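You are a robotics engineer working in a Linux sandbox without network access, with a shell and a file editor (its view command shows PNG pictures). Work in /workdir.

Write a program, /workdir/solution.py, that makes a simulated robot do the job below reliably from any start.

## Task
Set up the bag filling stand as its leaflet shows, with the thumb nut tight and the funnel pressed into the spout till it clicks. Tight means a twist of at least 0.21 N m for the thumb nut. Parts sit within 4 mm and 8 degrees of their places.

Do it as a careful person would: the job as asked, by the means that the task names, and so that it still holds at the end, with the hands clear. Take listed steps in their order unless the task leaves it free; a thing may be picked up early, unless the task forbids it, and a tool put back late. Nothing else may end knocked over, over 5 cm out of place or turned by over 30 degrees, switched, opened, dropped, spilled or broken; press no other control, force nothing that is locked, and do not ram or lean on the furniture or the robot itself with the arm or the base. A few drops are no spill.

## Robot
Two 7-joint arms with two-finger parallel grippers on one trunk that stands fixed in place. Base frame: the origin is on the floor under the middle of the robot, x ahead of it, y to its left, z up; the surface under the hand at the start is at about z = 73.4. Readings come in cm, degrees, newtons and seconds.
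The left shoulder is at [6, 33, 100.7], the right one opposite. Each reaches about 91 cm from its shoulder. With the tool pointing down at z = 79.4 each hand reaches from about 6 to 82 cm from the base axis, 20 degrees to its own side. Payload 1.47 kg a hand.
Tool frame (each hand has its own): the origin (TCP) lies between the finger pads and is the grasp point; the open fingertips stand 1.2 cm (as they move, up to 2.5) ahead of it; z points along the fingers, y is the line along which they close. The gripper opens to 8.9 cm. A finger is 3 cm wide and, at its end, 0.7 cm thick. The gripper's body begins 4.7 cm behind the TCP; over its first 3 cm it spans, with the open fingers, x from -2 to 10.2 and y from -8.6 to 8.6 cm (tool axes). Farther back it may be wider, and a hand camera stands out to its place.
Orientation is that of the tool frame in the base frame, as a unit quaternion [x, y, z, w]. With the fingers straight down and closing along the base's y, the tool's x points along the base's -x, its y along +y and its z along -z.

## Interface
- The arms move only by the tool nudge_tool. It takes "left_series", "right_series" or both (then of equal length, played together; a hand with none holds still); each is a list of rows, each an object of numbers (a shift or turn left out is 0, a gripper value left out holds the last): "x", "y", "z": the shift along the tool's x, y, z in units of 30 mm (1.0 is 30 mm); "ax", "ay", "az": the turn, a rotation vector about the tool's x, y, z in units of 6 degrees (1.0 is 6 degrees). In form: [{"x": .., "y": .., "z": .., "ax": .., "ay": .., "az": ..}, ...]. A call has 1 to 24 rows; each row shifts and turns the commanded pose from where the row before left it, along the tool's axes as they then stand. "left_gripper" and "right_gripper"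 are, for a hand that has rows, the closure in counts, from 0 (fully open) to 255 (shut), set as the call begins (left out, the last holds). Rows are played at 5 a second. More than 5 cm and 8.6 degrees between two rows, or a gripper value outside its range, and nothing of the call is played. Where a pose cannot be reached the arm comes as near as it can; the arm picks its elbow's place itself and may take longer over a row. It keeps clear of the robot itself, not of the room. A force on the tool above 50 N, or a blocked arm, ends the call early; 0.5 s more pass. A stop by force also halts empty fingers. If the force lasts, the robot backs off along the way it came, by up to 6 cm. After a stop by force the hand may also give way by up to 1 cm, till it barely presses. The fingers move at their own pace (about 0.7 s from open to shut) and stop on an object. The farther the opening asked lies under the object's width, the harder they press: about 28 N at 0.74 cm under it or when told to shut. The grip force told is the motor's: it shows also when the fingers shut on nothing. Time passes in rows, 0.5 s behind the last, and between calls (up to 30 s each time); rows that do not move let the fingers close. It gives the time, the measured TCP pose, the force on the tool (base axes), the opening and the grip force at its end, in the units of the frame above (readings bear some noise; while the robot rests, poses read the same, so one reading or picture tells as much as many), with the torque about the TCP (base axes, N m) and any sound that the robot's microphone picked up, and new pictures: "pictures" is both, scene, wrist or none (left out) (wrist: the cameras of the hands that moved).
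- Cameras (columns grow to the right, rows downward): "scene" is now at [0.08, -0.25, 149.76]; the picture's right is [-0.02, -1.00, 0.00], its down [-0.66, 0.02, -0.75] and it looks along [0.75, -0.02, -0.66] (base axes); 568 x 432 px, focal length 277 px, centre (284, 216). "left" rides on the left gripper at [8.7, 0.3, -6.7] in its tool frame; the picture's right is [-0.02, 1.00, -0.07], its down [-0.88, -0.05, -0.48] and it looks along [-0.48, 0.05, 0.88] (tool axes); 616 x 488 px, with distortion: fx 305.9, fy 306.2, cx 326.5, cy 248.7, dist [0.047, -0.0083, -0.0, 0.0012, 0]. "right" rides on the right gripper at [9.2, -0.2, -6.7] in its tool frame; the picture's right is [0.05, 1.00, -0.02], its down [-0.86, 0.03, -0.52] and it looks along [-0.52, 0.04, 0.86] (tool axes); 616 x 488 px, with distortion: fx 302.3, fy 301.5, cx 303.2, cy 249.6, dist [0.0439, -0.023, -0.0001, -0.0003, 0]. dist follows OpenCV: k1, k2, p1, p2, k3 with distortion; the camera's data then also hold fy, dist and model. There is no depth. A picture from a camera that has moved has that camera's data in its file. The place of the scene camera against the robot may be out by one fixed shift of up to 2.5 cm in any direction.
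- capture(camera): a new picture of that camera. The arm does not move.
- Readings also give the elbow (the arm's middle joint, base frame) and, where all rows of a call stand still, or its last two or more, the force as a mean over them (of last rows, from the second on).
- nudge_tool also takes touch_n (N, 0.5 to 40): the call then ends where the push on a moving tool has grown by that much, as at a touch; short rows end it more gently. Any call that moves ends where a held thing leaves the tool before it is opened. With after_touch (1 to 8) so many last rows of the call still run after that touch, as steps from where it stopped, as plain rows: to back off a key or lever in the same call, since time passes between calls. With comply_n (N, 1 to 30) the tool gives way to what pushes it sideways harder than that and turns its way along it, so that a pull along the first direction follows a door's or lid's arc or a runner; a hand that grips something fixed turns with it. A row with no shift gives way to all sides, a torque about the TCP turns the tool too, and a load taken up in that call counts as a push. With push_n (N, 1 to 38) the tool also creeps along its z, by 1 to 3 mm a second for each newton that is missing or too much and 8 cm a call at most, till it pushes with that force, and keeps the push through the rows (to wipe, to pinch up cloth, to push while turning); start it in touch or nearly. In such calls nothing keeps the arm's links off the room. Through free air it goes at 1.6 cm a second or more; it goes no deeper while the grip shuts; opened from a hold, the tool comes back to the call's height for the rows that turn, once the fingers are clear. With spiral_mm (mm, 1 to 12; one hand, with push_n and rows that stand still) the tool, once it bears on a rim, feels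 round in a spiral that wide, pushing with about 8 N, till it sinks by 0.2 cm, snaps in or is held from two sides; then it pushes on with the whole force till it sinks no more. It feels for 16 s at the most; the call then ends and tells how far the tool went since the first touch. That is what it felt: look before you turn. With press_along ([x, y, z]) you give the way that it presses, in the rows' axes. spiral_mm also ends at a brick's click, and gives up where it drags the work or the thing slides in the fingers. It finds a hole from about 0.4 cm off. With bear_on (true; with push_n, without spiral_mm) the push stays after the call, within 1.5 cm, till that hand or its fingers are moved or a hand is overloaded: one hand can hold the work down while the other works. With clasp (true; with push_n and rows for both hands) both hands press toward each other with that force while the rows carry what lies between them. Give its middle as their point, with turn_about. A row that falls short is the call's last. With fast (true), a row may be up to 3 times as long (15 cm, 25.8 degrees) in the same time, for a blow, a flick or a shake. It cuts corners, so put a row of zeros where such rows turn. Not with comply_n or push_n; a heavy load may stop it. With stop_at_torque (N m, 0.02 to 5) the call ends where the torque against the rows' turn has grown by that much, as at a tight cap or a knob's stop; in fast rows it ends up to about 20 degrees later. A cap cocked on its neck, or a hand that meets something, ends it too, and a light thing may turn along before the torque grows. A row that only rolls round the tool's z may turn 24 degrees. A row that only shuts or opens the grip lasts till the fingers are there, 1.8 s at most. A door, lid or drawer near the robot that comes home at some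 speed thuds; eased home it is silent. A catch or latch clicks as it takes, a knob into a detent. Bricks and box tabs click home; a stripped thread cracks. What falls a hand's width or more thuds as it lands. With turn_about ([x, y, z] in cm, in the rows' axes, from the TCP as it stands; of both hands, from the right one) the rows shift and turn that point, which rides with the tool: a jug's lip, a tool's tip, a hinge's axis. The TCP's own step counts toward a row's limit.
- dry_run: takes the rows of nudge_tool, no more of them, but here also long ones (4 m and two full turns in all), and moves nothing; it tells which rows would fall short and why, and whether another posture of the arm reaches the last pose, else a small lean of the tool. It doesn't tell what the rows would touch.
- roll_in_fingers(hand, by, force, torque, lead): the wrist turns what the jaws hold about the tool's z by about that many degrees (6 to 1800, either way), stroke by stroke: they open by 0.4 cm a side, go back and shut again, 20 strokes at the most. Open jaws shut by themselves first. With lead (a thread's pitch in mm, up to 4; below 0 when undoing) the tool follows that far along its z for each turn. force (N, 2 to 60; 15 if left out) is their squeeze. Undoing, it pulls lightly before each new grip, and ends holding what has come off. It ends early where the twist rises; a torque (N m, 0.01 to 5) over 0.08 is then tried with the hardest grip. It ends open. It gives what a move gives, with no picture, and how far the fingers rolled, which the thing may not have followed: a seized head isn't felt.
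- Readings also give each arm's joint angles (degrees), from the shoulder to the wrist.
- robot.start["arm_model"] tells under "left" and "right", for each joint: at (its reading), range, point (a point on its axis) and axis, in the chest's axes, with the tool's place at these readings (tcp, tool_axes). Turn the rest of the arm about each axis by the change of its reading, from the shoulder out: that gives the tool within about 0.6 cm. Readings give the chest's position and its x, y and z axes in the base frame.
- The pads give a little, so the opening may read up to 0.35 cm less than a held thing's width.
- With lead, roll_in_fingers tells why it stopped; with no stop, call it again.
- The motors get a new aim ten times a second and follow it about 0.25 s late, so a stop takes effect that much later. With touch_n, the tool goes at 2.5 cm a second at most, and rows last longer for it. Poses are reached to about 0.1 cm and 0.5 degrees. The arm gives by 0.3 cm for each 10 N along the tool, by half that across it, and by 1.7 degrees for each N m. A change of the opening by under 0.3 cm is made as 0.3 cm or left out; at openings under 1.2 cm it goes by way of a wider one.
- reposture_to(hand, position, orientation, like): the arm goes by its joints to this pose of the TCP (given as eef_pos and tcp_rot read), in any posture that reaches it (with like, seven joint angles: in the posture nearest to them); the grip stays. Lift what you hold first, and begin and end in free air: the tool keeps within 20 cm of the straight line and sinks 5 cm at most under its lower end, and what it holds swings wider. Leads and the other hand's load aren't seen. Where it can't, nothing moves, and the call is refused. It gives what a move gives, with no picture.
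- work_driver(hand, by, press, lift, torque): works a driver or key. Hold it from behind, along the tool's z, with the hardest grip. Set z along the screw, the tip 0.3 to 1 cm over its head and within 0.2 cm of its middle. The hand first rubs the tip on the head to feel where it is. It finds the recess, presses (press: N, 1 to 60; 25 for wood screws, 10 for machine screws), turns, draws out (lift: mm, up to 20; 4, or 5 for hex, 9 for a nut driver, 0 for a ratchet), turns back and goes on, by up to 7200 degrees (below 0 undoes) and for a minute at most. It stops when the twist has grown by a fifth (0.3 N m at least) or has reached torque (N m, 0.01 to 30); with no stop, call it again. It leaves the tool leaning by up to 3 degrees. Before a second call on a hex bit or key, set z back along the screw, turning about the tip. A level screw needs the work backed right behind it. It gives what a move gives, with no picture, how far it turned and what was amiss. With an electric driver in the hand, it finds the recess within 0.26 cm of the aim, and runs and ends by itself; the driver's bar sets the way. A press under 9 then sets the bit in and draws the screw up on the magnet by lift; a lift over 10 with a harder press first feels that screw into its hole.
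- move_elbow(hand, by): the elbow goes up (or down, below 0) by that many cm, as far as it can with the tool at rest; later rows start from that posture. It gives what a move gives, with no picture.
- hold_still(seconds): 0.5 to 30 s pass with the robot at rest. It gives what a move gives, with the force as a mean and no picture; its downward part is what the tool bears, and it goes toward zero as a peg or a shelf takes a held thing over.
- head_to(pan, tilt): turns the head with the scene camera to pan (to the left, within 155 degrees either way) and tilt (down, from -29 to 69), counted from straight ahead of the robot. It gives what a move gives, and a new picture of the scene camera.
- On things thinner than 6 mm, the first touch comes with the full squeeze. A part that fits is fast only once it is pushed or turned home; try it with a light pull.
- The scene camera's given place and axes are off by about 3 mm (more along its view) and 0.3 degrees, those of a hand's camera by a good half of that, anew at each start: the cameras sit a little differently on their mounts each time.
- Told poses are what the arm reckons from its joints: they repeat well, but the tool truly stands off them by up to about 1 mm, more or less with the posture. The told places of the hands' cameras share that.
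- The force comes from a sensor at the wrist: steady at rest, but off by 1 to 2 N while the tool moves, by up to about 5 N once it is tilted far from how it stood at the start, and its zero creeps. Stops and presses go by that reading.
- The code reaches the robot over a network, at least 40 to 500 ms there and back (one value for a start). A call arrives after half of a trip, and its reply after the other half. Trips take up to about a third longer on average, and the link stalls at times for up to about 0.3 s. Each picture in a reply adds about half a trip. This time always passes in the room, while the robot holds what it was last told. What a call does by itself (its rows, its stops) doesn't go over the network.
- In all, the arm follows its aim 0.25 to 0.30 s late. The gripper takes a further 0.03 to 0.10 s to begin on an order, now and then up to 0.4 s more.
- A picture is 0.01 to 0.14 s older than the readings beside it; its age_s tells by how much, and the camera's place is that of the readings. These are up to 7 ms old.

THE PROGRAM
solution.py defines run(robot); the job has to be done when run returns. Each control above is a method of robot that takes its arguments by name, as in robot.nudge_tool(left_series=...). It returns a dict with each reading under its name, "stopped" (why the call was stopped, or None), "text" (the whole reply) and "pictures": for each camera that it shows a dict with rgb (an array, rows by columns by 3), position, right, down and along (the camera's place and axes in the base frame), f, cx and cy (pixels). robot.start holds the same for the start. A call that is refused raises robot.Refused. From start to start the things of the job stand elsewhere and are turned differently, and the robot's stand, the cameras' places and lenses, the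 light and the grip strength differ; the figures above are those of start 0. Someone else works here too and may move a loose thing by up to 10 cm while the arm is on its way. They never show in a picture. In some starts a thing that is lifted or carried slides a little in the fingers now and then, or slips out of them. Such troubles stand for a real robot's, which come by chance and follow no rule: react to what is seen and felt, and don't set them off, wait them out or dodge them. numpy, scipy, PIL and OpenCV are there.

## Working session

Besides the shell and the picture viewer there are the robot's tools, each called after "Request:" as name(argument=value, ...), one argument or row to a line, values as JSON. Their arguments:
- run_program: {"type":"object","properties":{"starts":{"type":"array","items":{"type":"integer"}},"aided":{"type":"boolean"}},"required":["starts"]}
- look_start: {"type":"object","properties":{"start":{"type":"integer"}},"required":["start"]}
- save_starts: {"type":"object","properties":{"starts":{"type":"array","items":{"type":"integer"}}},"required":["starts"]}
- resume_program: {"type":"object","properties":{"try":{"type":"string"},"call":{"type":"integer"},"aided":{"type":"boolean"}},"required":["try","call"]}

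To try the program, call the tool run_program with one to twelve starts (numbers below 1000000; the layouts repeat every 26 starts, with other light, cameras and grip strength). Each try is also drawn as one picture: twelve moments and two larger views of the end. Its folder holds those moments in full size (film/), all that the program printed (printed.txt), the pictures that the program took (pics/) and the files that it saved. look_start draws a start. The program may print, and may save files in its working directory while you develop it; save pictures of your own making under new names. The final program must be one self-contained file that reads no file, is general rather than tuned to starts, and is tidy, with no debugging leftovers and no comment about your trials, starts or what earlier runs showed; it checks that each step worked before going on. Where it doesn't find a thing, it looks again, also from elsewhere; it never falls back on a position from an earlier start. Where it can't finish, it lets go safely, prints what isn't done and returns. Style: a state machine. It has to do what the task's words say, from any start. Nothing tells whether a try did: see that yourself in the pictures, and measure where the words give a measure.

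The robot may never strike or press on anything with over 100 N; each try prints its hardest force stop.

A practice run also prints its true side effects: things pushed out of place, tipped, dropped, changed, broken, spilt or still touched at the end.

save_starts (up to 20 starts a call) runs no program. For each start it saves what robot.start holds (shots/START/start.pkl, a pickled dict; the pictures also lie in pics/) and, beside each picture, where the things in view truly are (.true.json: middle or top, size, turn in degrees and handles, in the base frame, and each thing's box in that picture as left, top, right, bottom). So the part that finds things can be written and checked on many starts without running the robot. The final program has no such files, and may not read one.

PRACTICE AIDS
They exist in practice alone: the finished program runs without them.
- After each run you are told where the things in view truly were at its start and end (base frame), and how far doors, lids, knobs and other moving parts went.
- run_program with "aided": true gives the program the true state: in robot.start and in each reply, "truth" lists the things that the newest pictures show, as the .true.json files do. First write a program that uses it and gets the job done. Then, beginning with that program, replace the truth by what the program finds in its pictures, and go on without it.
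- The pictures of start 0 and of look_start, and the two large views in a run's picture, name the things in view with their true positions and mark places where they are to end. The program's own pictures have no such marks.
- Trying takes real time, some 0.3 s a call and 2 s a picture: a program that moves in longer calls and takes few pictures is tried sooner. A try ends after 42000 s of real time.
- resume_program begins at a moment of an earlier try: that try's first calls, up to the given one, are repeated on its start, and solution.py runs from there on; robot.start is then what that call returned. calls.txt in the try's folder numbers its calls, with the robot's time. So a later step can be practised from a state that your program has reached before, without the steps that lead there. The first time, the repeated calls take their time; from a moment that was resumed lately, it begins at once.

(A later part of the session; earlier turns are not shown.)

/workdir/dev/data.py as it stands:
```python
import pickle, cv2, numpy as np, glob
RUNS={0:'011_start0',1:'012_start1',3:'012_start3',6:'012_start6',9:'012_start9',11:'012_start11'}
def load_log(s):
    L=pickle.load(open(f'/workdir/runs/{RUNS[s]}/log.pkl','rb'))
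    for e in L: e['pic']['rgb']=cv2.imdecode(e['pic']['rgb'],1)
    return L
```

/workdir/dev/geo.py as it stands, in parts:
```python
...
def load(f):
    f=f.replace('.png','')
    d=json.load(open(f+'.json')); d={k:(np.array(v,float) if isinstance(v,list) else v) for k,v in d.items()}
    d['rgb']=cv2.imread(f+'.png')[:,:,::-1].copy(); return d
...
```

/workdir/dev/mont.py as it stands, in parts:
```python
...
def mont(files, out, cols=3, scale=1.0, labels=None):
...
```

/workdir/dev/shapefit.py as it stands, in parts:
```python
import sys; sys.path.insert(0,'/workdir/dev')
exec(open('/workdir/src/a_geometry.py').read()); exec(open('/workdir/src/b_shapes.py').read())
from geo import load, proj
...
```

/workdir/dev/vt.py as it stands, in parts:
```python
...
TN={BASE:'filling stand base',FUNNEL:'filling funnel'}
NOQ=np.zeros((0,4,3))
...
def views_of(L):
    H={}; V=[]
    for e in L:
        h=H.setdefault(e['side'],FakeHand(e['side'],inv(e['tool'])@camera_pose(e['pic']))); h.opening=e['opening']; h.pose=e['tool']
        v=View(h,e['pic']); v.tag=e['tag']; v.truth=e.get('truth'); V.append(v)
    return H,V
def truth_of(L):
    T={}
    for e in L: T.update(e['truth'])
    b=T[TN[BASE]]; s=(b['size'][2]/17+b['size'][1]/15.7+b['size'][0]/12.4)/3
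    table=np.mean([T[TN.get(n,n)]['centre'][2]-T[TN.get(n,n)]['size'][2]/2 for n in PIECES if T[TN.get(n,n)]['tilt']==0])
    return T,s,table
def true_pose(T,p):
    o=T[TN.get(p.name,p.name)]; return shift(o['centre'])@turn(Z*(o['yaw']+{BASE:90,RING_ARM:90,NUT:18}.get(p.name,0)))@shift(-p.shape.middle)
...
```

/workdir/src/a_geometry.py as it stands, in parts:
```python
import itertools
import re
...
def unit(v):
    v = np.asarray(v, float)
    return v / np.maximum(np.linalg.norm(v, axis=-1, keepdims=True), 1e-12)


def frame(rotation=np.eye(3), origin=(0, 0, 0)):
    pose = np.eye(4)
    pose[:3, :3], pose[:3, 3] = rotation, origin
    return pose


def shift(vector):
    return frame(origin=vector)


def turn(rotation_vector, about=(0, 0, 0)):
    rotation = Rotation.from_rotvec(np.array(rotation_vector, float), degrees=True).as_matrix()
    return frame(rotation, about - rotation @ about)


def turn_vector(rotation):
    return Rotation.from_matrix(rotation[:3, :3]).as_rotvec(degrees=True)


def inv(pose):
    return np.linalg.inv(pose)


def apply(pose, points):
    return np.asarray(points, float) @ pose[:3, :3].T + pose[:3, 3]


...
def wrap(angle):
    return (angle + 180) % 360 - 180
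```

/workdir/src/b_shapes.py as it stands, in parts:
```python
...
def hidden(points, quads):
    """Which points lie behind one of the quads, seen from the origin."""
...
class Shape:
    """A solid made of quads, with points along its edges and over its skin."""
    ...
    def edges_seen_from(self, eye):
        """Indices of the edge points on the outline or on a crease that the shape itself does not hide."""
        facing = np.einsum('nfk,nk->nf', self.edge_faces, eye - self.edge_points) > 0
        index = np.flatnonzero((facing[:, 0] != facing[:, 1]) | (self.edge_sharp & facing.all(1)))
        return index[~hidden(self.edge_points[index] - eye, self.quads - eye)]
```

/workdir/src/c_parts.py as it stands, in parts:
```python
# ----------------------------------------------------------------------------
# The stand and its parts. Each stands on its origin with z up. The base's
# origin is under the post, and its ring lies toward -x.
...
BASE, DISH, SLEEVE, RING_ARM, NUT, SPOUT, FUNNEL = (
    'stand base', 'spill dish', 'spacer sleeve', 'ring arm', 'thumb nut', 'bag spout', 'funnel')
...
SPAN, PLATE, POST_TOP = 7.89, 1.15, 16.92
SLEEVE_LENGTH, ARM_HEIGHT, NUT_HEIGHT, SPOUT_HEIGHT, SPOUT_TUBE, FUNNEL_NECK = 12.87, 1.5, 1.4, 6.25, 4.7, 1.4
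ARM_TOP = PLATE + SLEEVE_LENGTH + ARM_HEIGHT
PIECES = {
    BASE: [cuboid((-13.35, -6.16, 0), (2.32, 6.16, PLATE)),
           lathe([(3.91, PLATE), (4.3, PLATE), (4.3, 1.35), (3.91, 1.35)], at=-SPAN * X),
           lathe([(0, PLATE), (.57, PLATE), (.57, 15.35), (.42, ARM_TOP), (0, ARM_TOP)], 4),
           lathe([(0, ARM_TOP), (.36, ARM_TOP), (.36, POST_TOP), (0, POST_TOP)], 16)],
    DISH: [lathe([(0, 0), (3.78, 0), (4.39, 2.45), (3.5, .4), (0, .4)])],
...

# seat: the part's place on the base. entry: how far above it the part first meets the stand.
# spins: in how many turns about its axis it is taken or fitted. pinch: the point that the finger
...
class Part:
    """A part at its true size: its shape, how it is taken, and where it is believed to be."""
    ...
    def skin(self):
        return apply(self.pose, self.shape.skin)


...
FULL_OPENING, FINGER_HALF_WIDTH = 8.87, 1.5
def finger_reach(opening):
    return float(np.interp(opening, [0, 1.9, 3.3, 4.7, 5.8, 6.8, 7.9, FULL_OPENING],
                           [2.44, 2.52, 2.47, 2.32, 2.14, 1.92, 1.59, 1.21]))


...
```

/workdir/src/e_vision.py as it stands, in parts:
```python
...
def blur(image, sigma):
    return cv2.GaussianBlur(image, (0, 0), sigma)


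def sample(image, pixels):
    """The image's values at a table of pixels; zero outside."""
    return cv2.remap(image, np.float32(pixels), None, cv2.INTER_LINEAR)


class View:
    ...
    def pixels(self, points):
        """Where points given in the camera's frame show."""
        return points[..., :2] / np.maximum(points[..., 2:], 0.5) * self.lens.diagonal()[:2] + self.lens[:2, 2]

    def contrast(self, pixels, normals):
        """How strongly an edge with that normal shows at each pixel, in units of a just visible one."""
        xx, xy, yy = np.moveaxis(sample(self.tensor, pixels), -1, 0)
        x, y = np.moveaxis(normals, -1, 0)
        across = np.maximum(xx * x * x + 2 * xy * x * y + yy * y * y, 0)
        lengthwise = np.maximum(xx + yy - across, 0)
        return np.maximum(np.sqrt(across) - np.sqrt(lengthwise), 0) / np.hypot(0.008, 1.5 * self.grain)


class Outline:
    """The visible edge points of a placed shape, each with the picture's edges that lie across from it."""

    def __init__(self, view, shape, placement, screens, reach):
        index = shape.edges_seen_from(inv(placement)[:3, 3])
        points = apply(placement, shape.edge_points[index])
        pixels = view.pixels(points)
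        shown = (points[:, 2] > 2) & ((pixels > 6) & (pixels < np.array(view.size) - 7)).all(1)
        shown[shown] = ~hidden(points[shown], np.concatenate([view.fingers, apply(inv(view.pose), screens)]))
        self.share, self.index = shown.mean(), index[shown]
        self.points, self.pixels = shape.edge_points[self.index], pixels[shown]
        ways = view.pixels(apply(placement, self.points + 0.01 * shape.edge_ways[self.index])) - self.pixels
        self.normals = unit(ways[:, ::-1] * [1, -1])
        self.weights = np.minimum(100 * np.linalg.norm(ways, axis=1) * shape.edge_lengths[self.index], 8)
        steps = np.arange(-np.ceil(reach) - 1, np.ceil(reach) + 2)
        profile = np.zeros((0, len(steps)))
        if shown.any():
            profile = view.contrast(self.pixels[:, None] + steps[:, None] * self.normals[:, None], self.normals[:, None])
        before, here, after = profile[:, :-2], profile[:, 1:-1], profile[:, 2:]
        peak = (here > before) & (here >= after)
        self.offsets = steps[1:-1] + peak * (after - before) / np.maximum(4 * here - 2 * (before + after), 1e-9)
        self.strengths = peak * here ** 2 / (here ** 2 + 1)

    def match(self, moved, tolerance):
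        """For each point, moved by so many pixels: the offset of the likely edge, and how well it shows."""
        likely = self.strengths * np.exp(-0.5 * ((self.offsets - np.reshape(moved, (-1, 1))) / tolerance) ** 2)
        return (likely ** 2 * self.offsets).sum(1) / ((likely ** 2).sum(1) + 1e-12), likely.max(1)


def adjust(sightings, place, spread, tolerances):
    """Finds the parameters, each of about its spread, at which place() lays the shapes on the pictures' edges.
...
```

```bash
cd /workdir && cat >> dev/data.py <<'E'
import json
def load_pic(f):
    d=json.load(open(f[:-4]+'.json')); d['rgb']=cv2.imread(f)[:,:,::-1].copy(); return d
def load_any(S):
    if S in RUNS: return load_log(S)
    from scipy.spatial.transform import Rotation
    st=pickle.load(open(f'/workdir/shots/{S}/start.pkl','rb')); T={}
    for f in glob.glob(f'/workdir/shots/{S}/pics/*.true.json'): T.update({o['name']:o for o in json.load(open(f))['things']})
    def cam(p): M=np.eye(4); M[:3,:3]=np.transpose([p['right'],p['down'],p['along']]); M[:3,3]=p['position']; return M
    L=[]
    for f in sorted(glob.glob(f'/workdir/runs/011_start{S}/pics/*t.png')):
        side=f[:-4].split('_')[-1]; t=np.eye(4); t[:3,:3]=Rotation.from_quat(st[side+'_tcp_rot']).as_matrix(); t[:3,3]=st[side+'_eef_pos']
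        p=load_pic(f); first='/000_' in f
        L.append(dict(tag='start' if first else 'survey',side=side,pic=p,tool=cam(p)@np.linalg.inv(cam(st['pictures'][side]))@t,opening=8.87 if first else .5,truth=T))
    return L
E
cat > dev/t_col.py <<'E'
exec(open('/workdir/dev/vt.py').read())
img=np.full((2,700,900,3),255,np.uint8); col={DISH:(200,100,255),FUNNEL:(0,0,200),RING_ARM:(255,0,0),NUT:(0,200,200),SLEEVE:(0,0,0),SPOUT:(0,160,0),BASE:(200,200,0),'rest':(0,80,140)}
for S in (0,1,3,5,6,7,8,9,10,11):
    L=load_any(S); T,s,table=truth_of(L); H,V=views_of([e for e in L if e['tag']=='survey']); print(S,'grain',[round(float(v.grain),4) for v in V[::6]],end=' ')
    for n in list(PIECES)+['rest']:
        if n=='rest':
            if 'funnel rest' not in T: continue
            pts=np.array(T['funnel rest']['centre'])+np.random.uniform(-2,2,(30,3))*[1,1,0]
        else:
            if T[TN.get(n,n)]['tilt']: continue
            p=Part(n,s); p.pose=true_pose(T,p); pts=p.skin()[::5]
            if n==NUT: pts=apply(p.pose,[(.62*np.cos(a),.62*np.sin(a),1.45) for a in range(12)])
        Ls=[]
        for v in V:
            q=apply(inv(v.pose),pts); 
            if n!='rest': q=q[~hidden(q,apply(inv(v.pose)@p.pose,p.shape.quads))]
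            px=v.pixels(q)[None]; ok=sample(v.clear,px)[0]>0
            if ok.mean()<.9: continue
            t=sample(v.tones,px)[0][ok]; Ls.append(np.median(t,0)[0])
            for a in t[np.random.randint(len(t),size=8)]:
                cv2.circle(img[0],(int(350+a[1]*250),int(350-a[2]*250)),1,col[n],-1); cv2.circle(img[1],(int(350+a[1]*250),int(300-a[0]*250)),1,col[n],-1)
        if n in(SLEEVE,SPOUT,BASE) and Ls: print(n,np.array([min(Ls),max(Ls)]),end=' ')
    print()
for k,y0 in enumerate((350,300)):
    for a in np.arange(-1.5,2.1,.5):
        cv2.line(img[k],(int(350+a*250),0),(int(350+a*250),700),(180,180,180) if a else (0,0,0)); cv2.line(img[k],(0,int(y0-a*250)),(900,int(y0-a*250)),(180,180,180) if a else (0,0,0))
cv2.imwrite('dev/m.png',np.hstack(img))
E
sed -i "s/for n in PIECES if T\[TN.get(n,n)\]\['tilt'\]==0\])/for n in PIECES if TN.get(n,n) in T and T[TN.get(n,n)]['tilt']==0])/" dev/vt.py; sed -i "s/            if T\[TN.get(n,n)\]\['tilt'\]: continue/            if TN.get(n,n) not in T or T[TN.get(n,n)]['tilt']: continue/" dev/t_col.py; python3 dev/t_col.py
```

```text
0 grain [0.0085, 0.011] stand base [0.07 0.72] spacer sleeve [-0.94 -0.27] bag spout [-0.29  0.07] 
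1 grain [0.0122, 0.0132] stand base [-0.13  0.56] spacer sleeve [-0.63 -0.23] bag spout [-0.6  -0.15] 
3 grain [0.0086, 0.0108] stand base [-0.22  0.73] spacer sleeve [-0.8 -0.5] bag spout [-0.36  0.32] 
5 grain [0.0089, 0.0167] stand base [0.01 0.47] spacer sleeve [-0.88 -0.51] bag spout [-0.28  0.01] 
6 grain [0.0056, 0.0118] stand base [-0.24  0.52] spacer sleeve [-0.87 -0.34] bag spout [-0.39  0.02] 
7 grain [0.0057, 0.0176] stand base [0.23 0.65] spacer sleeve [-0.8 -0.5] bag spout [-0.74 -0.06] 
8 grain [0.0061, 0.0088] stand base [0.14 0.56] spacer sleeve [-0.85 -0.29] bag spout [-0.6  -0.04] 
9 grain [0.007, 0.0126] stand base [-0.18  0.56] spacer sleeve [-0.65 -0.46] bag spout [-0.49  0.02] Traceback (most recent call last):
  File "/workdir/dev/t_col.py", line 4, in <module>
    L=load_any(S); T,s,table=truth_of(L); H,V=views_of([e for e in L if e['tag']=='survey']); print(S,'grain',[round(float(v.grain),4) for v in V[::6]],end=' ')
                             ~~~~~~~~^^^
  File "<string>", line 19, in truth_of
KeyError: 'filling stand base'
```

View /workdir/dev/m.png

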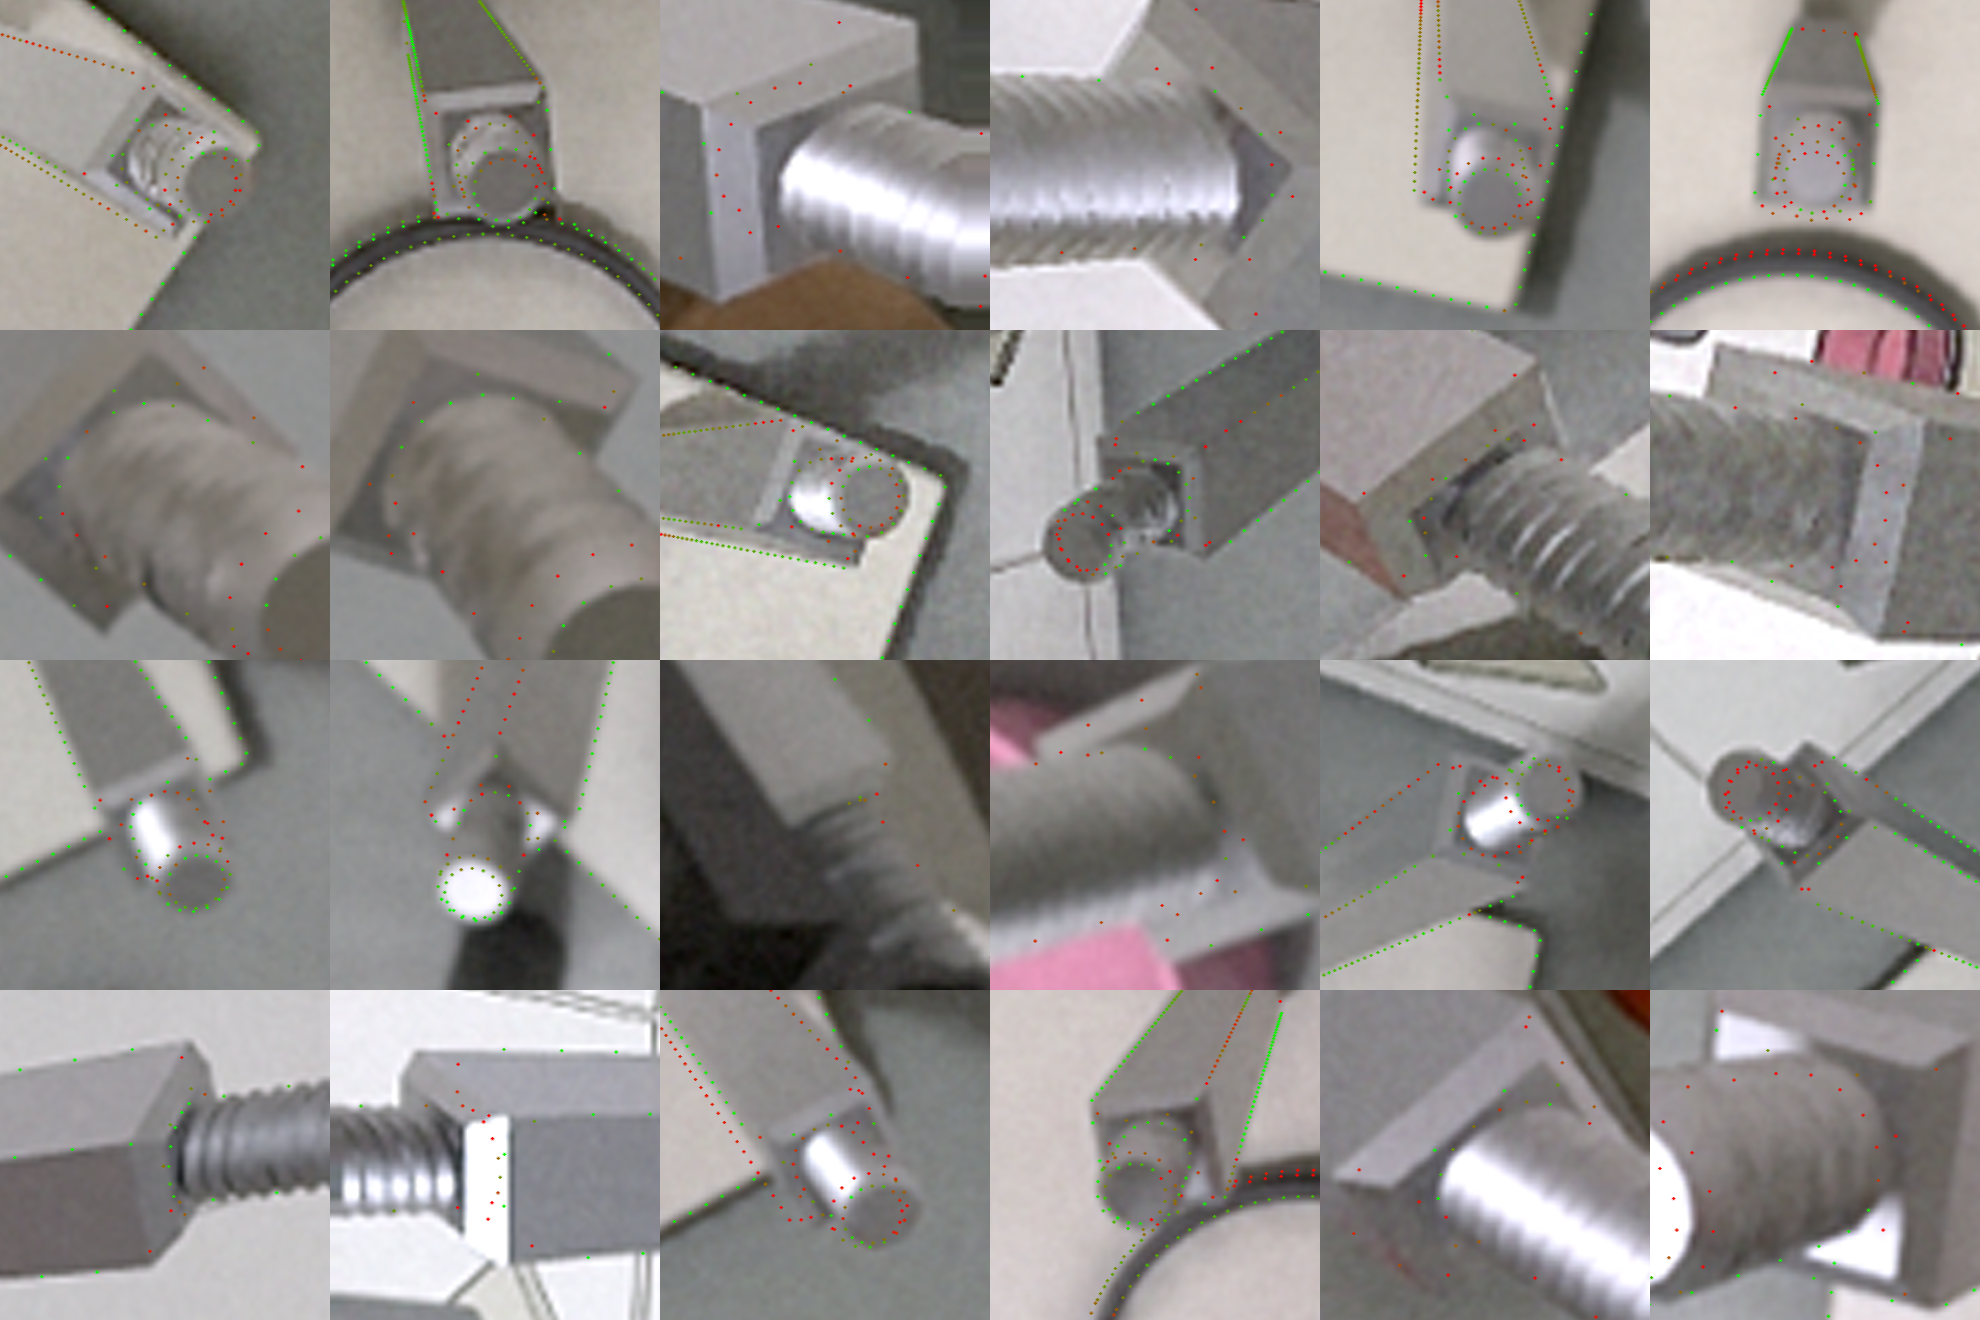

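```bash
cd /workdir && sed -i 's/for S in (0,1,3,5,6,7,8,9,10,11)/for S in (0,1,3,5,6,7,8,9,11)/; s/np.hstack(img))/cv2.resize(np.hstack(img),None,fx=.75,fy=.75,interpolation=cv2.INTER_AREA))/' dev/t_col.py && python3 dev/t_col.py | tail -1
```

```text
11 grain [0.005, 0.0108] stand base [-0.02  0.53] spacer sleeve [-0.92 -0.42] bag spout [-0.91 -0.1 ] 
```

View /workdir/dev/m.png

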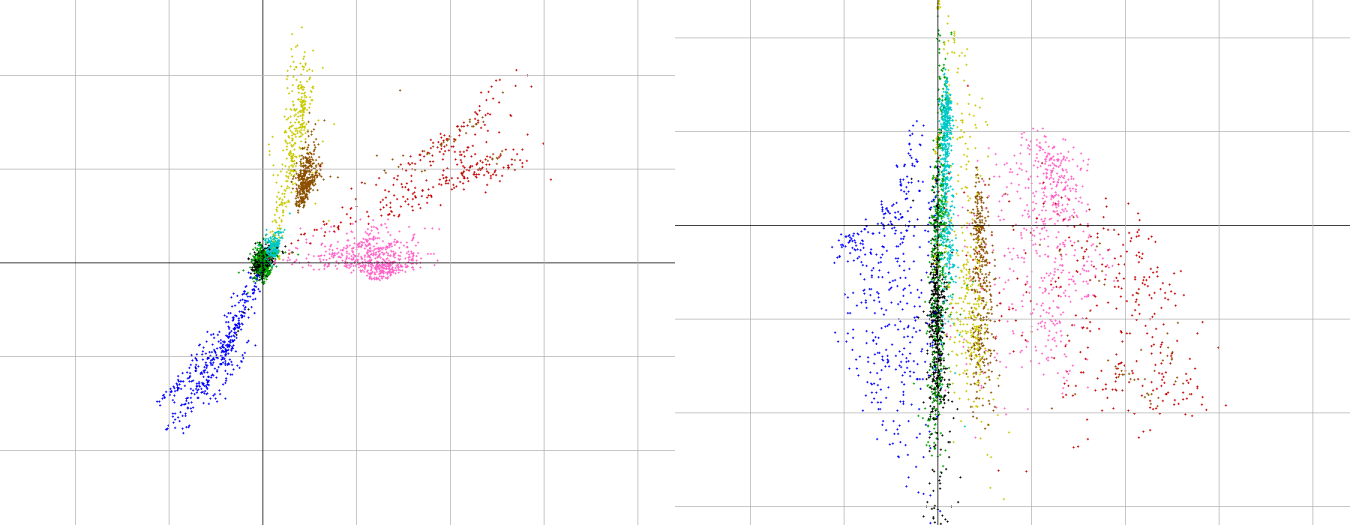

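```bash
cd /workdir && python3 - <<'E'
s=open('src/c_parts.py').read()
old=s[s.index("# seat: the part"):s.index("# ----------------------------------------------------------------------------\n# The gripper's shape")]
new='''# The hue of each part (None for grey), how far it may stray, and the share of the part that shows it.
PAINT = {BASE: (None, 0, 1), DISH: (-4, 22, .85), SLEEVE: (None, 0, 1), RING_ARM: (-120, 35, .85),
         NUT: (80, 25, .25), SPOUT: (None, 0, 1), FUNNEL: (32, 18, .85)}

# The ways in which each part can lie on the table, as turns about x and then y. The first is upright.
RESTS = {BASE: [(0, 0)], DISH: [(0, 0), (180, 0)], SLEEVE: [(0, 0), (90, 0)], RING_ARM: [(0, 0), (90, 6.8)],
         NUT: [(0, 0), (0, 90)], SPOUT: [(0, 0), (83, 0), (180, 0)], FUNNEL: [(0, 0), (59, 0), (180, 0)]}

# seat: the part's place on the base. entry: how far above it the part first meets the stand.
# spins: in how many turns about its axis it is taken or fitted. pinch: the point that the finger
# ends reach, closing along x. slope: the lean of the wall there. width: what lies between the pads.
HANDLING = {
    DISH: dict(seat=(-SPAN, 0, PLATE), entry=0.5, spins=24, pinch=(3.83, 0, 0.85), slope=15, width=0.5, pitch=30),
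    SLEEVE: dict(seat=(0, 0, PLATE), entry=POST_TOP - PLATE, spins=24, pinch=(0, 0, 9.8), width=2.6, pitch=60,
                 reversible=True),
    RING_ARM: dict(seat=(0, 0, PLATE + SLEEVE_LENGTH), entry=POST_TOP - PLATE - SLEEVE_LENGTH, spins=1,
                   pinch=(0, 0, 0.25), across=90, width=3.04, pitch=30, reversible=True),
    NUT: dict(seat=(0, 0, ARM_TOP), entry=POST_TOP - ARM_TOP, spins=10, pinch=(0, 0, 0.25), width=2.9, pitch=30,
              reversible=True),
    SPOUT: dict(seat=(-SPAN, 0, ARM_TOP - SPOUT_TUBE), entry=SPOUT_TUBE, spins=24, pinch=(0, 0, 4.85), width=4.58,
                pitch=60),
    FUNNEL: dict(seat=(-SPAN, 0, ARM_TOP - SPOUT_TUBE + SPOUT_HEIGHT - FUNNEL_NECK), entry=FUNNEL_NECK, spins=24,
                 pinch=(4.92, 0, 6.05), width=0.5, pitch=40),
}


class Part:
    """A part at its true size: its shape, how it is taken, and where it is believed to be."""

    def __init__(self, name, scale, seat=(0, 0, 0), entry=0, spins=1, pinch=(0, 0, 0), slope=0, across=0,
                 width=0, pitch=0, reversible=False):
        self.name, self.reversible, self.most_pitch = name, reversible, pitch
        self.shape = Shape(*(scale * piece for piece in PIECES[name]))
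        self.hub = scale * np.array((-SPAN, 0, PLATE)) if name == BASE else self.shape.middle
        self.rests = [self.grounded(turn(Y * pitch) @ turn(X * roll) @ shift(-self.hub), 0)
                      for roll, pitch in RESTS[name]]
        self.seat, self.entry, self.width = shift(scale * np.array(seat)), scale * entry, scale * width
        self.spins = np.array([turn(Z * 360 * i / spins) for i in range(spins)])
        self.pinch = (shift(scale * np.array(pinch)) @ turn(Z * across) @ turn(Y * slope)
                      @ frame(np.c_[Y, X, -Z]))
        self.pose = None

    def grounded(self, pose, level):
        return shift(Z * (level - apply(pose, self.shape.corners)[:, 2].min())) @ pose

    def grasp(self, pitch, flipped=False, aside=0.0):
        """The tool's pose in the part's frame, leaning by pitch about the line along which the fingers close."""
        side = -1 if pitch > 0 else 1
        corner = side * (FINGER_HALF_WIDTH * (1 - abs(pitch) / 45) + aside)
        return (self.pinch @ turn(Z * 180 * flipped) @ shift(corner * X) @ turn(Y * pitch)
                @ shift((-side * FINGER_HALF_WIDTH, 0, -finger_reach(self.width))))

    def skin(self):
        return apply(self.pose, self.shape.skin)


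'''
open('src/c_parts.py','w').write(s.replace(old,new))

s=open('src/e_vision.py').read()
s=s.replace('''    def contrast(self, pixels, normals):
        """How strongly an edge with that normal shows at each pixel, in units of a just visible one."""
        xx, xy, yy = np.moveaxis(sample(self.tensor, pixels), -1, 0)
''','''    def contrast(self, normals, pixels=None):
        """How strongly an edge with that normal shows at each pixel, in units of a just visible one."""
        xx, xy, yy = np.moveaxis(self.tensor if pixels is None else sample(self.tensor, pixels), -1, 0)
''').replace("view.contrast(self.pixels[:, None] + steps[:, None] * self.normals[:, None], self.normals[:, None])","view.contrast(self.normals[:, None], self.pixels[:, None] + steps[:, None] * self.normals[:, None])")
s=s.replace('''np.hypot(0.008, 1.5 * self.grain)

''','''np.hypot(0.008, 1.5 * self.grain)

    @functools.cached_property
    def edge_maps(self):
        """For eight normals: how much better an edge with that normal shows nearby than one across it."""
        maps = []
        for angle in np.arange(8) * np.pi / 8:
            contrast = np.float32(self.contrast(np.float32([np.cos(angle), np.sin(angle)])) * self.clear)
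            maps.append(blur(cv2.dilate(contrast ** 2 / (contrast ** 2 + 1), np.ones((3, 3))), 1.0))
        return np.float16(maps - 0.7 * np.roll(maps, 4, axis=0))

    def paint(self, name):
        """Where the picture has that part's colour."""
        hue, stray, _ = PAINT[name]
        light, red, yellow = np.moveaxis(blur(self.tones, 0.7), -1, 0)
        if hue is None:
            return np.float32((np.hypot(red, yellow) < 0.3) & (light < (-0.1 if name == SLEEVE else np.inf)))
        return np.float32((np.hypot(red, yellow) > 0.2) & (abs(wrap(np.degrees(np.arctan2(yellow, red)) - hue)) < stray))

''')
s+='''def refine(part, pose, views, screens, spread, tolerances):
    """The pose near the given one that fits the views best; spread is for shifts along and turns about x, y, z."""
    hub, to_cameras = apply(pose, part.hub), inv(np.array([view.pose for view in views]))
    change = adjust([(view, part.shape, screens) for view in views],
                    lambda change: to_cameras @ twist(change, hub) @ pose, spread, tolerances)
    return twist(change, hub) @ pose


def likeness(part, pose, views, screens):
    """From 0 to 1: how well the views show the part's edges and colour at that pose."""
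    seen, found, painted = [], [], []
    for view in views:
        placement = inv(view.pose) @ pose
        outline = Outline(view, part.shape, placement, screens, 4)
        if outline.share < 0.2:
            continue
        skin = apply(placement, part.shape.skin[::1 + len(part.shape.skin) // 200])
        skin = skin[view.shows(skin, np.concatenate([screens, apply(pose, part.shape.quads)]))]
        tolerance = np.hypot(0.9, 0.04 * view.lens[0, 0] / np.linalg.norm(apply(placement, part.hub)))
        seen.append(outline.share)
        found.append(np.average(outline.match(0, tolerance)[1], weights=outline.weights))
        if len(skin):
            painted.extend(sample(view.paint(part.name), view.pixels(skin)[None])[0])
    if not painted:
        return 0.0
    share, due = np.mean(painted), PAINT[part.name][2]
    colour = np.clip(min(share / (0.6 * due), 2 - (share - due) / 0.3), 0, 1)
    return float(np.dot(seen, found) / (sum(seen) + 0.15) * colour)


def proposals(part, rest, view, spots):
    """The few poses, with the part lying in that way on one of the spots, that suit the view's edges best."""
    to_camera = inv(view.pose)
    hubs = apply(to_camera, spots + apply(rest, part.hub))
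    size = 0.5 * min(part.shape.radius, 5) * view.lens[0, 0] / max(view.pose[2, 3] - spots[0, 2], 10)
    hints = np.dstack([view.paint(part.name) / PAINT[part.name][2], 2 * np.float32(view.edge_maps).max(0)])
    likely = (sample(blur(hints * view.clear[..., None], size), view.pixels(hubs)[None])[0] > 0.25).all(1)
    spots = spots[likely & (hubs[:, 2] > 5)]
    tiles = np.unique(spots[:, :2] // 6, axis=0, return_inverse=True)[1].ravel()
    yaws = [0] if len(part.spins) > 1 and abs(rest[2, 2]) > 0.99 else range(0, 360, 12)
    found = []
    for tile, yaw in itertools.product(set(tiles), yaws):
        members = spots[tiles == tile]
        pose = shift(members.mean(0)) @ turn(Z * yaw) @ rest
        index, points, normals, lengths = view.edges_of(part.shape, to_camera @ pose)
        chosen = np.searchsorted(np.cumsum(lengths), (np.arange(80) + 0.5) / 80 * lengths.sum())
        offsets = members - members.mean(0)
        pixels = view.pixels(points[chosen] + (offsets @ to_camera[:3, :3].T)[:, None])
        columns, rows = np.moveaxis(np.clip(np.rint(pixels), 0, np.array(view.size) - 1).astype(int), -1, 0)
        bins = np.rint(np.arctan2(normals[chosen, 1], normals[chosen, 0]) * 8 / np.pi).astype(int) % 8
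        scores = view.edge_maps[bins, rows, columns].mean(1, dtype=float)
        found.append((scores.max(), shift(offsets[scores.argmax()]) @ pose))
    return distinct(part, found, 3)


def distinct(part, scored_poses, count):
    """The best of the scored poses, leaving out those that nearly repeat a better one."""
    kept = []
    marks = part.hub + np.array([0 * Z, 3 * Z] + ([] if len(part.spins) > 1 else [4 * X]))
    for score, pose in sorted(scored_poses, key=lambda entry: -entry[0]):
        if len(kept) < count and all(np.abs(apply(pose - other, marks)).max() > 1.5 for _, other in kept):
            kept.append((score, pose))
    return kept


'''
old=s[s.index("        index = shape.edges_seen_from(inv(placement)"):s.index("        steps = np.arange(-np.ceil")]
new='''        index, points, normals, lengths = view.edges_of(shape, placement)
        shown = view.shows(points, screens)
        self.share, self.index = shown.mean(), index[shown]
        self.points, self.pixels = shape.edge_points[self.index], view.pixels(points[shown])
        self.normals, self.weights = normals[shown], np.minimum(lengths[shown], 8)
'''
s=s.replace(old,new)
s=s.replace('''    def contrast(self, normals''','''    def shows(self, points, screens):
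        """Which of the points, in the camera's frame, are in the picture and behind neither a finger nor a screen."""
        pixels = self.pixels(points)
        shown = (points[:, 2] > 2) & ((pixels > 14) & (pixels < np.array(self.size) - 15)).all(1)
        shown[shown] = ~hidden(points[shown], np.concatenate([self.fingers, apply(inv(self.pose), screens)]))
        return shown

    def edges_of(self, shape, placement):
        """A placed shape's edge points: their indices, places, and normals and lengths in the picture."""
        index = shape.edges_seen_from(inv(placement)[:3, 3])
        points = apply(placement, shape.edge_points[index])
        ways = 100 * (self.pixels(points + 0.01 * shape.edge_ways[index] @ placement[:3, :3].T) - self.pixels(points))
        return index, points, unit(ways[:, ::-1] * [1, -1]), np.linalg.norm(ways, axis=1) * shape.edge_lengths[index]

    def contrast(self, normals''')
open('src/e_vision.py','w').write(s)
s=open('src/a_geometry.py').read()
s=s.replace("import itertools","import functools\nimport itertools").replace('''def turn_vector(''','''def twist(change, about=(0, 0, 0)):
    """The motion by three shifts and a rotation vector."""
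    return shift(change[:3]) @ turn(change[3:], about)


def turn_vector(''')
open('src/a_geometry.py','w').write(s)
E
cat > dev/t_find.py <<'E'
exec(open('/workdir/dev/vt.py').read())
for S in map(int,sys.argv[1:]):
    L=load_any(S); T={}
    for e in L[::-1]: T.update(e['truth'])
    H,V=views_of([e for e in L if e['tag']=='survey']); table=73.4; print('start',S)
    for n in PIECES:
        p=Part(n,1.0,**HANDLING.get(n,{})); t0=time.time()
        spots=np.array([(x,y,table) for x in np.arange(30,90,.6) for y in np.arange(-65,65,.6)])
        res=[]
        for r,rest in enumerate(p.rests):
            C=distinct(p,[c for v in V[1::3] for c in proposals(p,rest,v,spots)],4)
            for c,q in C:
                q=refine(p,q,V,NOQ,[1,1,.7,.1,.1,8],(5,3,2,1.2)); res.append((likeness(p,q,V,NOQ),c,r,q))
        res.sort(key=lambda e:-e[0]); o=T.get(TN.get(n,n)); cen=lambda q:apply(q,p.shape.middle)
        print('  %13s'%n,cen(res[0][3])-o['centre'] if o else '?',' | '.join('%.2f (%.2f) r%d d%.0f'%(a,c,r,np.linalg.norm(cen(q)-cen(res[0][3]))) for a,c,r,q in res[:4]),'%.0fs'%(time.time()-t0),flush=True)
        if n==BASE: table=res[0][3][2,3]
E
export OMP_NUM_THREADS=1 OPENBLAS_NUM_THREADS=1; python3 dev/t_find.py 1 7 > /tmp/a.txt & python3 dev/t_find.py 5 11 > /tmp/b.txt; wait; cat /tmp/a.txt /tmp/b.txt
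```

```text
start 1
     stand base [ 0.22 -0.01  0.33] 0.47 (0.81) r0 d0 | 0.34 (0.56) r0 d5 | 0.32 (0.63) r0 d3 | 0.28 (0.61) r0 d3 19s
     spill dish [ 0.05 -0.21  0.29] 0.61 (0.51) r0 d0 | 0.61 (0.94) r0 d0 | 0.38 (0.89) r1 d1 | 0.36 (0.54) r1 d1 2s
  spacer sleeve [ 0.11 -0.09  0.22] 0.53 (0.92) r0 d0 | 0.44 (0.68) r1 d50 | 0.43 (0.67) r1 d50 | 0.19 (0.84) r0 d12 5s
       ring arm [0.27 0.01 0.28] 0.56 (0.75) r0 d0 | 0.44 (0.69) r1 d52 | 0.41 (0.70) r1 d53 | 0.34 (0.55) r0 d1 2s
      thumb nut [ 0.31 -0.13  0.28] 0.61 (0.86) r0 d0 | 0.34 (0.80) r0 d64 | 0.20 (0.79) r1 d67 | 0.15 (0.74) r1 d61 2s
      bag spout [ 0.18 -0.06  0.29] 0.55 (0.85) r0 d0 | 0.38 (0.90) r2 d0 | 0.24 (0.60) r1 d34 | 0.23 (0.58) r0 d67 14s
         funnel [0.3  0.09 0.26] 0.56 (0.60) r1 d0 | 0.20 (0.38) r0 d3 | 0.19 (0.40) r0 d33 | 0.18 (0.50) r1 d4 4s
start 7
     stand base [-0.07  0.05  0.01] 0.55 (0.78) r0 d0 | 0.35 (0.59) r0 d5 | 0.32 (0.58) r0 d4 | 0.32 (0.60) r0 d3 15s
     spill dish [-0.08 -0.05 -0.07] 0.67 (0.94) r0 d0 | 0.41 (0.35) r1 d2 | 0.39 (0.34) r1 d1 | 0.39 (0.95) r1 d1 1s
  spacer sleeve [-0.13  0.02 -0.15] 0.73 (0.70) r0 d0 | 0.31 (0.74) r1 d37 | 0.13 (0.71) r1 d52 | 0.12 (0.52) r0 d6 5s
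       ring arm [-0.05  0.01 -0.13] 0.62 (0.82) r0 d0 | 0.42 (0.55) r0 d6 | 0.42 (0.52) r0 d1 | 0.29 (0.53) r0 d1 3s
      thumb nut [-0.08  0.06 -0.04] 0.70 (0.81) r0 d0 | 0.41 (0.71) r1 d36 | 0.34 (0.76) r1 d49 | 0.34 (0.76) r1 d49 1s
      bag spout [-0.08 -0.03  0.01] 0.58 (0.74) r0 d0 | 0.45 (0.80) r2 d0 | 0.34 (0.69) r1 d33 | 0.25 (0.67) r1 d32 12s
         funnel [-0.17  0.01 -0.19] 0.51 (0.33) r0 d0 | 0.51 (0.92) r0 d0 | 0.39 (0.41) r0 d1 | 0.27 (0.77) r1 d3 5s
start 5
     stand base [ 0.01 -0.18 -0.26] 0.52 (0.85) r0 d0 | 0.34 (0.65) r0 d5 | 0.29 (0.52) r0 d1 | 0.28 (0.58) r0 d3 18s
     spill dish [-0.06 -0.05 -0.39] 0.70 (0.91) r0 d0 | 0.42 (0.17) r1 d2 | 0.38 (0.94) r1 d1 | 0.27 (0.04) r0 d1 1s
  spacer sleeve [-0.03 -0.06 -0.33] 0.64 (0.88) r0 d0 | 0.56 (0.77) r1 d44 | 0.56 (0.74) r1 d44 | 0.52 (0.71) r1 d41 5s
       ring arm [-0.13 -0.17 -0.29] 0.43 (0.59) r0 d0 | 0.31 (0.50) r0 d1 | 0.29 (0.77) r1 d70 | 0.18 (0.77) r1 d69 5s
      thumb nut [-0.06 -0.12 -0.16] 0.61 (0.89) r0 d0 | 0.28 (0.83) r1 d37 | 0.28 (0.85) r1 d68 | 0.24 (0.87) r0 d77 3s
      bag spout [-0.06 -0.11 -0.18] 0.58 (0.74) r0 d0 | 0.40 (0.63) r2 d0 | 0.25 (0.71) r2 d22 | 0.25 (0.67) r1 d22 14s
         funnel [-0.03 -0.16 -0.04] 0.53 (0.94) r0 d0 | 0.25 (0.61) r1 d54 | 0.24 (0.61) r1 d56 | 0.23 (0.67) r1 d4 6s
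start 11
     stand base [0.04 0.16 0.18] 0.54 (0.83) r0 d0 | 0.34 (0.66) r0 d5 | 0.29 (0.59) r0 d3 | 0.28 (0.70) r0 d3 17s
     spill dish [0.07 0.01 0.22] 0.65 (0.97) r0 d0 | 0.43 (0.35) r0 d1 | 0.37 (0.92) r1 d1 | 0.36 (0.32) r1 d1 2s
  spacer sleeve [0.01 0.02 0.18] 0.65 (0.90) r0 d0 | 0.36 (0.70) r1 d61 | 0.17 (0.66) r0 d16 | 0.14 (0.59) r0 d14 5s
       ring arm [0.08 0.33 0.37] 0.53 (0.79) r0 d0 | 0.46 (0.76) r1 d50 | 0.34 (0.56) r0 d6 | 0.33 (0.56) r0 d1 3s
      thumb nut [0.1  0.11 0.28] 0.65 (0.87) r0 d0 | 0.41 (0.83) r1 d34 | 0.41 (0.82) r1 d34 | 0.33 (0.85) r0 d58 2s
      bag spout [0.11 0.09 0.22] 0.68 (0.92) r0 d0 | 0.45 (0.86) r2 d0 | 0.21 (0.69) r1 d33 | 0.20 (0.83) r2 d33 13s
         funnel [0.15 0.45 0.59] 0.46 (0.76) r0 d0 | 0.22 (0.71) r1 d5 | 0.21 (0.75) r1 d4 | 0.19 (0.60) r1 d3 5s
```

```bash
cd /workdir && python3 - <<'E'
s=open('src/e_vision.py').read()
old=s[s.index("def likeness("):s.index("def proposals(")]
new='''def likeness(part, pose, views, screens):
    """From 0 to 1: how well the views show the part's edges and colour at that pose."""
    seen, found, painted, around = [], [], [], []
    for view in views:
        placement = inv(view.pose) @ pose
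        outline = Outline(view, part.shape, placement, screens, 4)
        skin = apply(placement, part.shape.skin[::1 + len(part.shape.skin) // 200])
        skin = skin[view.shows(skin, np.concatenate([screens, apply(pose, part.shape.quads)]))]
        if outline.share < 0.2 or not len(skin):
            continue
        tolerance = np.hypot(0.9, 0.04 * view.lens[0, 0] / np.linalg.norm(apply(placement, part.hub)))
        alike = (outline.normals @ outline.normals.T) ** 8 @ outline.weights / outline.weights.sum()
        seen.append(outline.share)
        found.append(np.average(outline.match(0, tolerance)[1], weights=outline.weights / (alike + 0.05)))
        hull = cv2.convexHull(np.float32(view.pixels(apply(placement, part.shape.corners))))[:, 0]
        halo, paint = hull + 5 * unit(hull - hull.mean(0)), view.paint(part.name)
        painted.extend(sample(paint, view.pixels(skin)[None])[0])
        around.extend(sample(paint, halo[None])[0] * (PAINT[part.name][0] is not None))
    if not seen:
        return 0.0
    share, due = np.mean(painted), PAINT[part.name][2]
    colour = np.clip(min(share / (0.6 * due), 2 - (share - due) / 0.3, 1.1 - np.mean(around) / due), 0, 1)
    return float(np.dot(seen, found) / (sum(seen) + 0.1) * colour)


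'''
s=s.replace(old,new)
s+='''def stereo_points(view, others, table):
    """Points of the things that stand on the table, from sweeping a level plane through the views."""
    def detail(picture):
        fine = blur(picture.tones, 0.8) - blur(picture.tones, 3)
        fine[..., 1:] *= 0.4
        energy = np.sqrt(blur((fine ** 2).sum(2), 3))
        return fine / (energy + 0.02)[..., None], energy

    (reference, energy), details = detail(view), [detail(other)[0] for other in others]
    rays = view.pose[:3, :3] @ inv(view.lens)
    drops = 1 / np.linspace(1 / (view.pose[2, 3] - table + 2), 1 / 14, 100)
    costs = np.empty((len(drops), *energy[::2, ::2].shape), np.float32)
    for cost, drop in zip(costs, drops):
        total, count = 0.25, 0.5
        for other, fine in zip(others, details):
            baseline = view.pose[:3, 3] - other.pose[:3, 3]
            mapping = other.lens @ other.pose[:3, :3].T @ (np.eye(3) - np.outer(baseline, Z) / drop) @ rays
            warped, clear = (cv2.warpPerspective(image, mapping, view.size, flags=cv2.INTER_LINEAR | cv2.WARP_INVERSE_MAP)
                             for image in (fine, other.clear))
            difference = cv2.transform(cv2.absdiff(warped, reference) ** 2, np.ones((1, 3)))
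            total = total + (cv2.blur(difference, (11, 11)) * clear)[::2, ::2]
            count = count + clear[::2, ::2]
        cost[:] = total / count
    best, least = costs.argmin(0), costs.min(0)
    costs[abs(np.arange(len(drops), dtype=np.int8)[:, None, None] - np.int8(best)) < 4] = np.inf
    sure = (least < 0.22) & (costs.min(0) > 1.6 * least) & ((energy > 0.02) & (view.clear > 0))[::2, ::2]
    sure &= (view.tensor[::2, ::2, [0, 2]].sum(2) > (0.01 + 2 * view.grain) ** 2) & (best < len(drops) - 1)
    rows, columns = np.nonzero(sure)
    ways = np.c_[2 * columns, 2 * rows, np.ones(len(rows))] @ rays.T
    points = view.pose[:3, 3] - ways / ways[:, 2:] * drops[best[sure], None]
    points = points[(points[:, 2] > table + 0.7) & (ways[:, 2] < -0.3)]
    return points[cKDTree(points).query_ball_point(points, 1.5, return_length=True) >= 8]


'''
open('src/e_vision.py','w').write(s)
E
cat > dev/t_st.py <<'E'
exec(open('/workdir/dev/vt.py').read())
ims=[];ref=pickle.load(open('dev/cal.pkl','rb'))
def cloud_map(P,table,k=7):
    im=np.full((75*k,140*k,3),255,np.uint8); P=P[np.argsort(P[:,2])]
    c=cv2.applyColorMap(np.uint8(np.clip((P[:,2]-table)/22,0,1)**.7*255)[None],cv2.COLORMAP_JET)[0]
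    for p,cc in zip(P,c): cv2.circle(im,(int((60-p[1])*k),int((105-p[0])*k)),1,cc.tolist(),-1)
    return im
if __name__=='__main__':
  for S in (1,3,6,9):
    L=load_any(S); T,s,table=truth_of(L); H,V=views_of([e for e in L if e['tag']=='survey']); t0=time.time()
    H['left'].correction=twist(ref[S][:6]); H['right'].correction=twist(ref[S][6:])
    P=np.concatenate([stereo_points(V[i+1],[V[i],V[i+2]],table) for i in (0,3,6,9)]); print(len(P),time.time()-t0)
    ims.append(cloud_map(P,table))
  mont(ims,'dev/m.png',2,.85)
E
export OMP_NUM_THREADS=1 OPENBLAS_NUM_THREADS=1; python3 dev/t_find.py 1 5 > /tmp/a.txt & python3 dev/t_st.py; wait; cat /tmp/a.txt
```

```text
12310 5.777822971343994
16097 5.921002388000488
14130 6.265156269073486
13882 5.76683235168457
start 1
     stand base [ 0.22 -0.01  0.33] 0.49 (0.81) r0 d0 | 0.36 (0.56) r0 d5 | 0.34 (0.63) r0 d3 | 0.30 (0.61) r0 d3 21s
     spill dish [ 0.05 -0.21  0.29] 0.61 (0.51) r0 d0 | 0.61 (0.94) r0 d0 | 0.38 (0.89) r1 d1 | 0.24 (0.54) r1 d1 2s
  spacer sleeve [ 0.11 -0.09  0.22] 0.54 (0.92) r0 d0 | 0.39 (0.68) r1 d50 | 0.39 (0.67) r1 d50 | 0.19 (0.84) r0 d12 6s
       ring arm [0.27 0.01 0.28] 0.56 (0.75) r0 d0 | 0.38 (0.55) r0 d1 | 0.34 (0.52) r0 d3 | 0.21 (0.43) r1 d1 3s
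      thumb nut [ 0.31 -0.13  0.28] 0.62 (0.86) r0 d0 | 0.12 (0.74) r1 d61 | 0.04 (0.61) r0 d45 | 0.04 (0.80) r0 d64 2s
      bag spout [ 0.18 -0.06  0.29] 0.55 (0.85) r0 d0 | 0.38 (0.90) r2 d0 | 0.23 (0.58) r0 d67 | 0.22 (0.72) r0 d27 15s
         funnel [0.3  0.09 0.26] 0.59 (0.60) r1 d0 | 0.18 (0.40) r0 d33 | 0.18 (0.38) r0 d3 | 0.17 (0.50) r1 d4 5s
start 5
     stand base [ 0.01 -0.18 -0.26] 0.52 (0.85) r0 d0 | 0.37 (0.65) r0 d5 | 0.32 (0.58) r0 d3 | 0.32 (0.52) r0 d1 19s
     spill dish [-0.06 -0.05 -0.39] 0.70 (0.91) r0 d0 | 0.40 (0.17) r1 d2 | 0.38 (0.94) r1 d1 | 0.22 (0.04) r0 d1 1s
  spacer sleeve [-0.03 -0.06 -0.33] 0.62 (0.88) r0 d0 | 0.45 (0.77) r1 d44 | 0.45 (0.74) r1 d44 | 0.41 (0.71) r1 d41 5s
       ring arm [-0.13 -0.17 -0.29] 0.43 (0.59) r0 d0 | 0.33 (0.50) r0 d1 | 0.17 (0.77) r1 d70 | 0.17 (0.50) r0 d63 5s
      thumb nut [-0.06 -0.12 -0.16] 0.62 (0.89) r0 d0 | 0.17 (0.83) r0 d51 | 0.06 (0.86) r0 d57 | 0.00 (0.87) r0 d77 3s
      bag spout [-0.06 -0.11 -0.18] 0.58 (0.74) r0 d0 | 0.41 (0.63) r2 d0 | 0.26 (0.71) r2 d22 | 0.25 (0.63) r1 d28 15s
         funnel [-0.03 -0.16 -0.04] 0.53 (0.94) r0 d0 | 0.19 (0.36) r2 d42 | 0.18 (0.67) r1 d4 | 0.16 (0.46) r0 d38 7s
```

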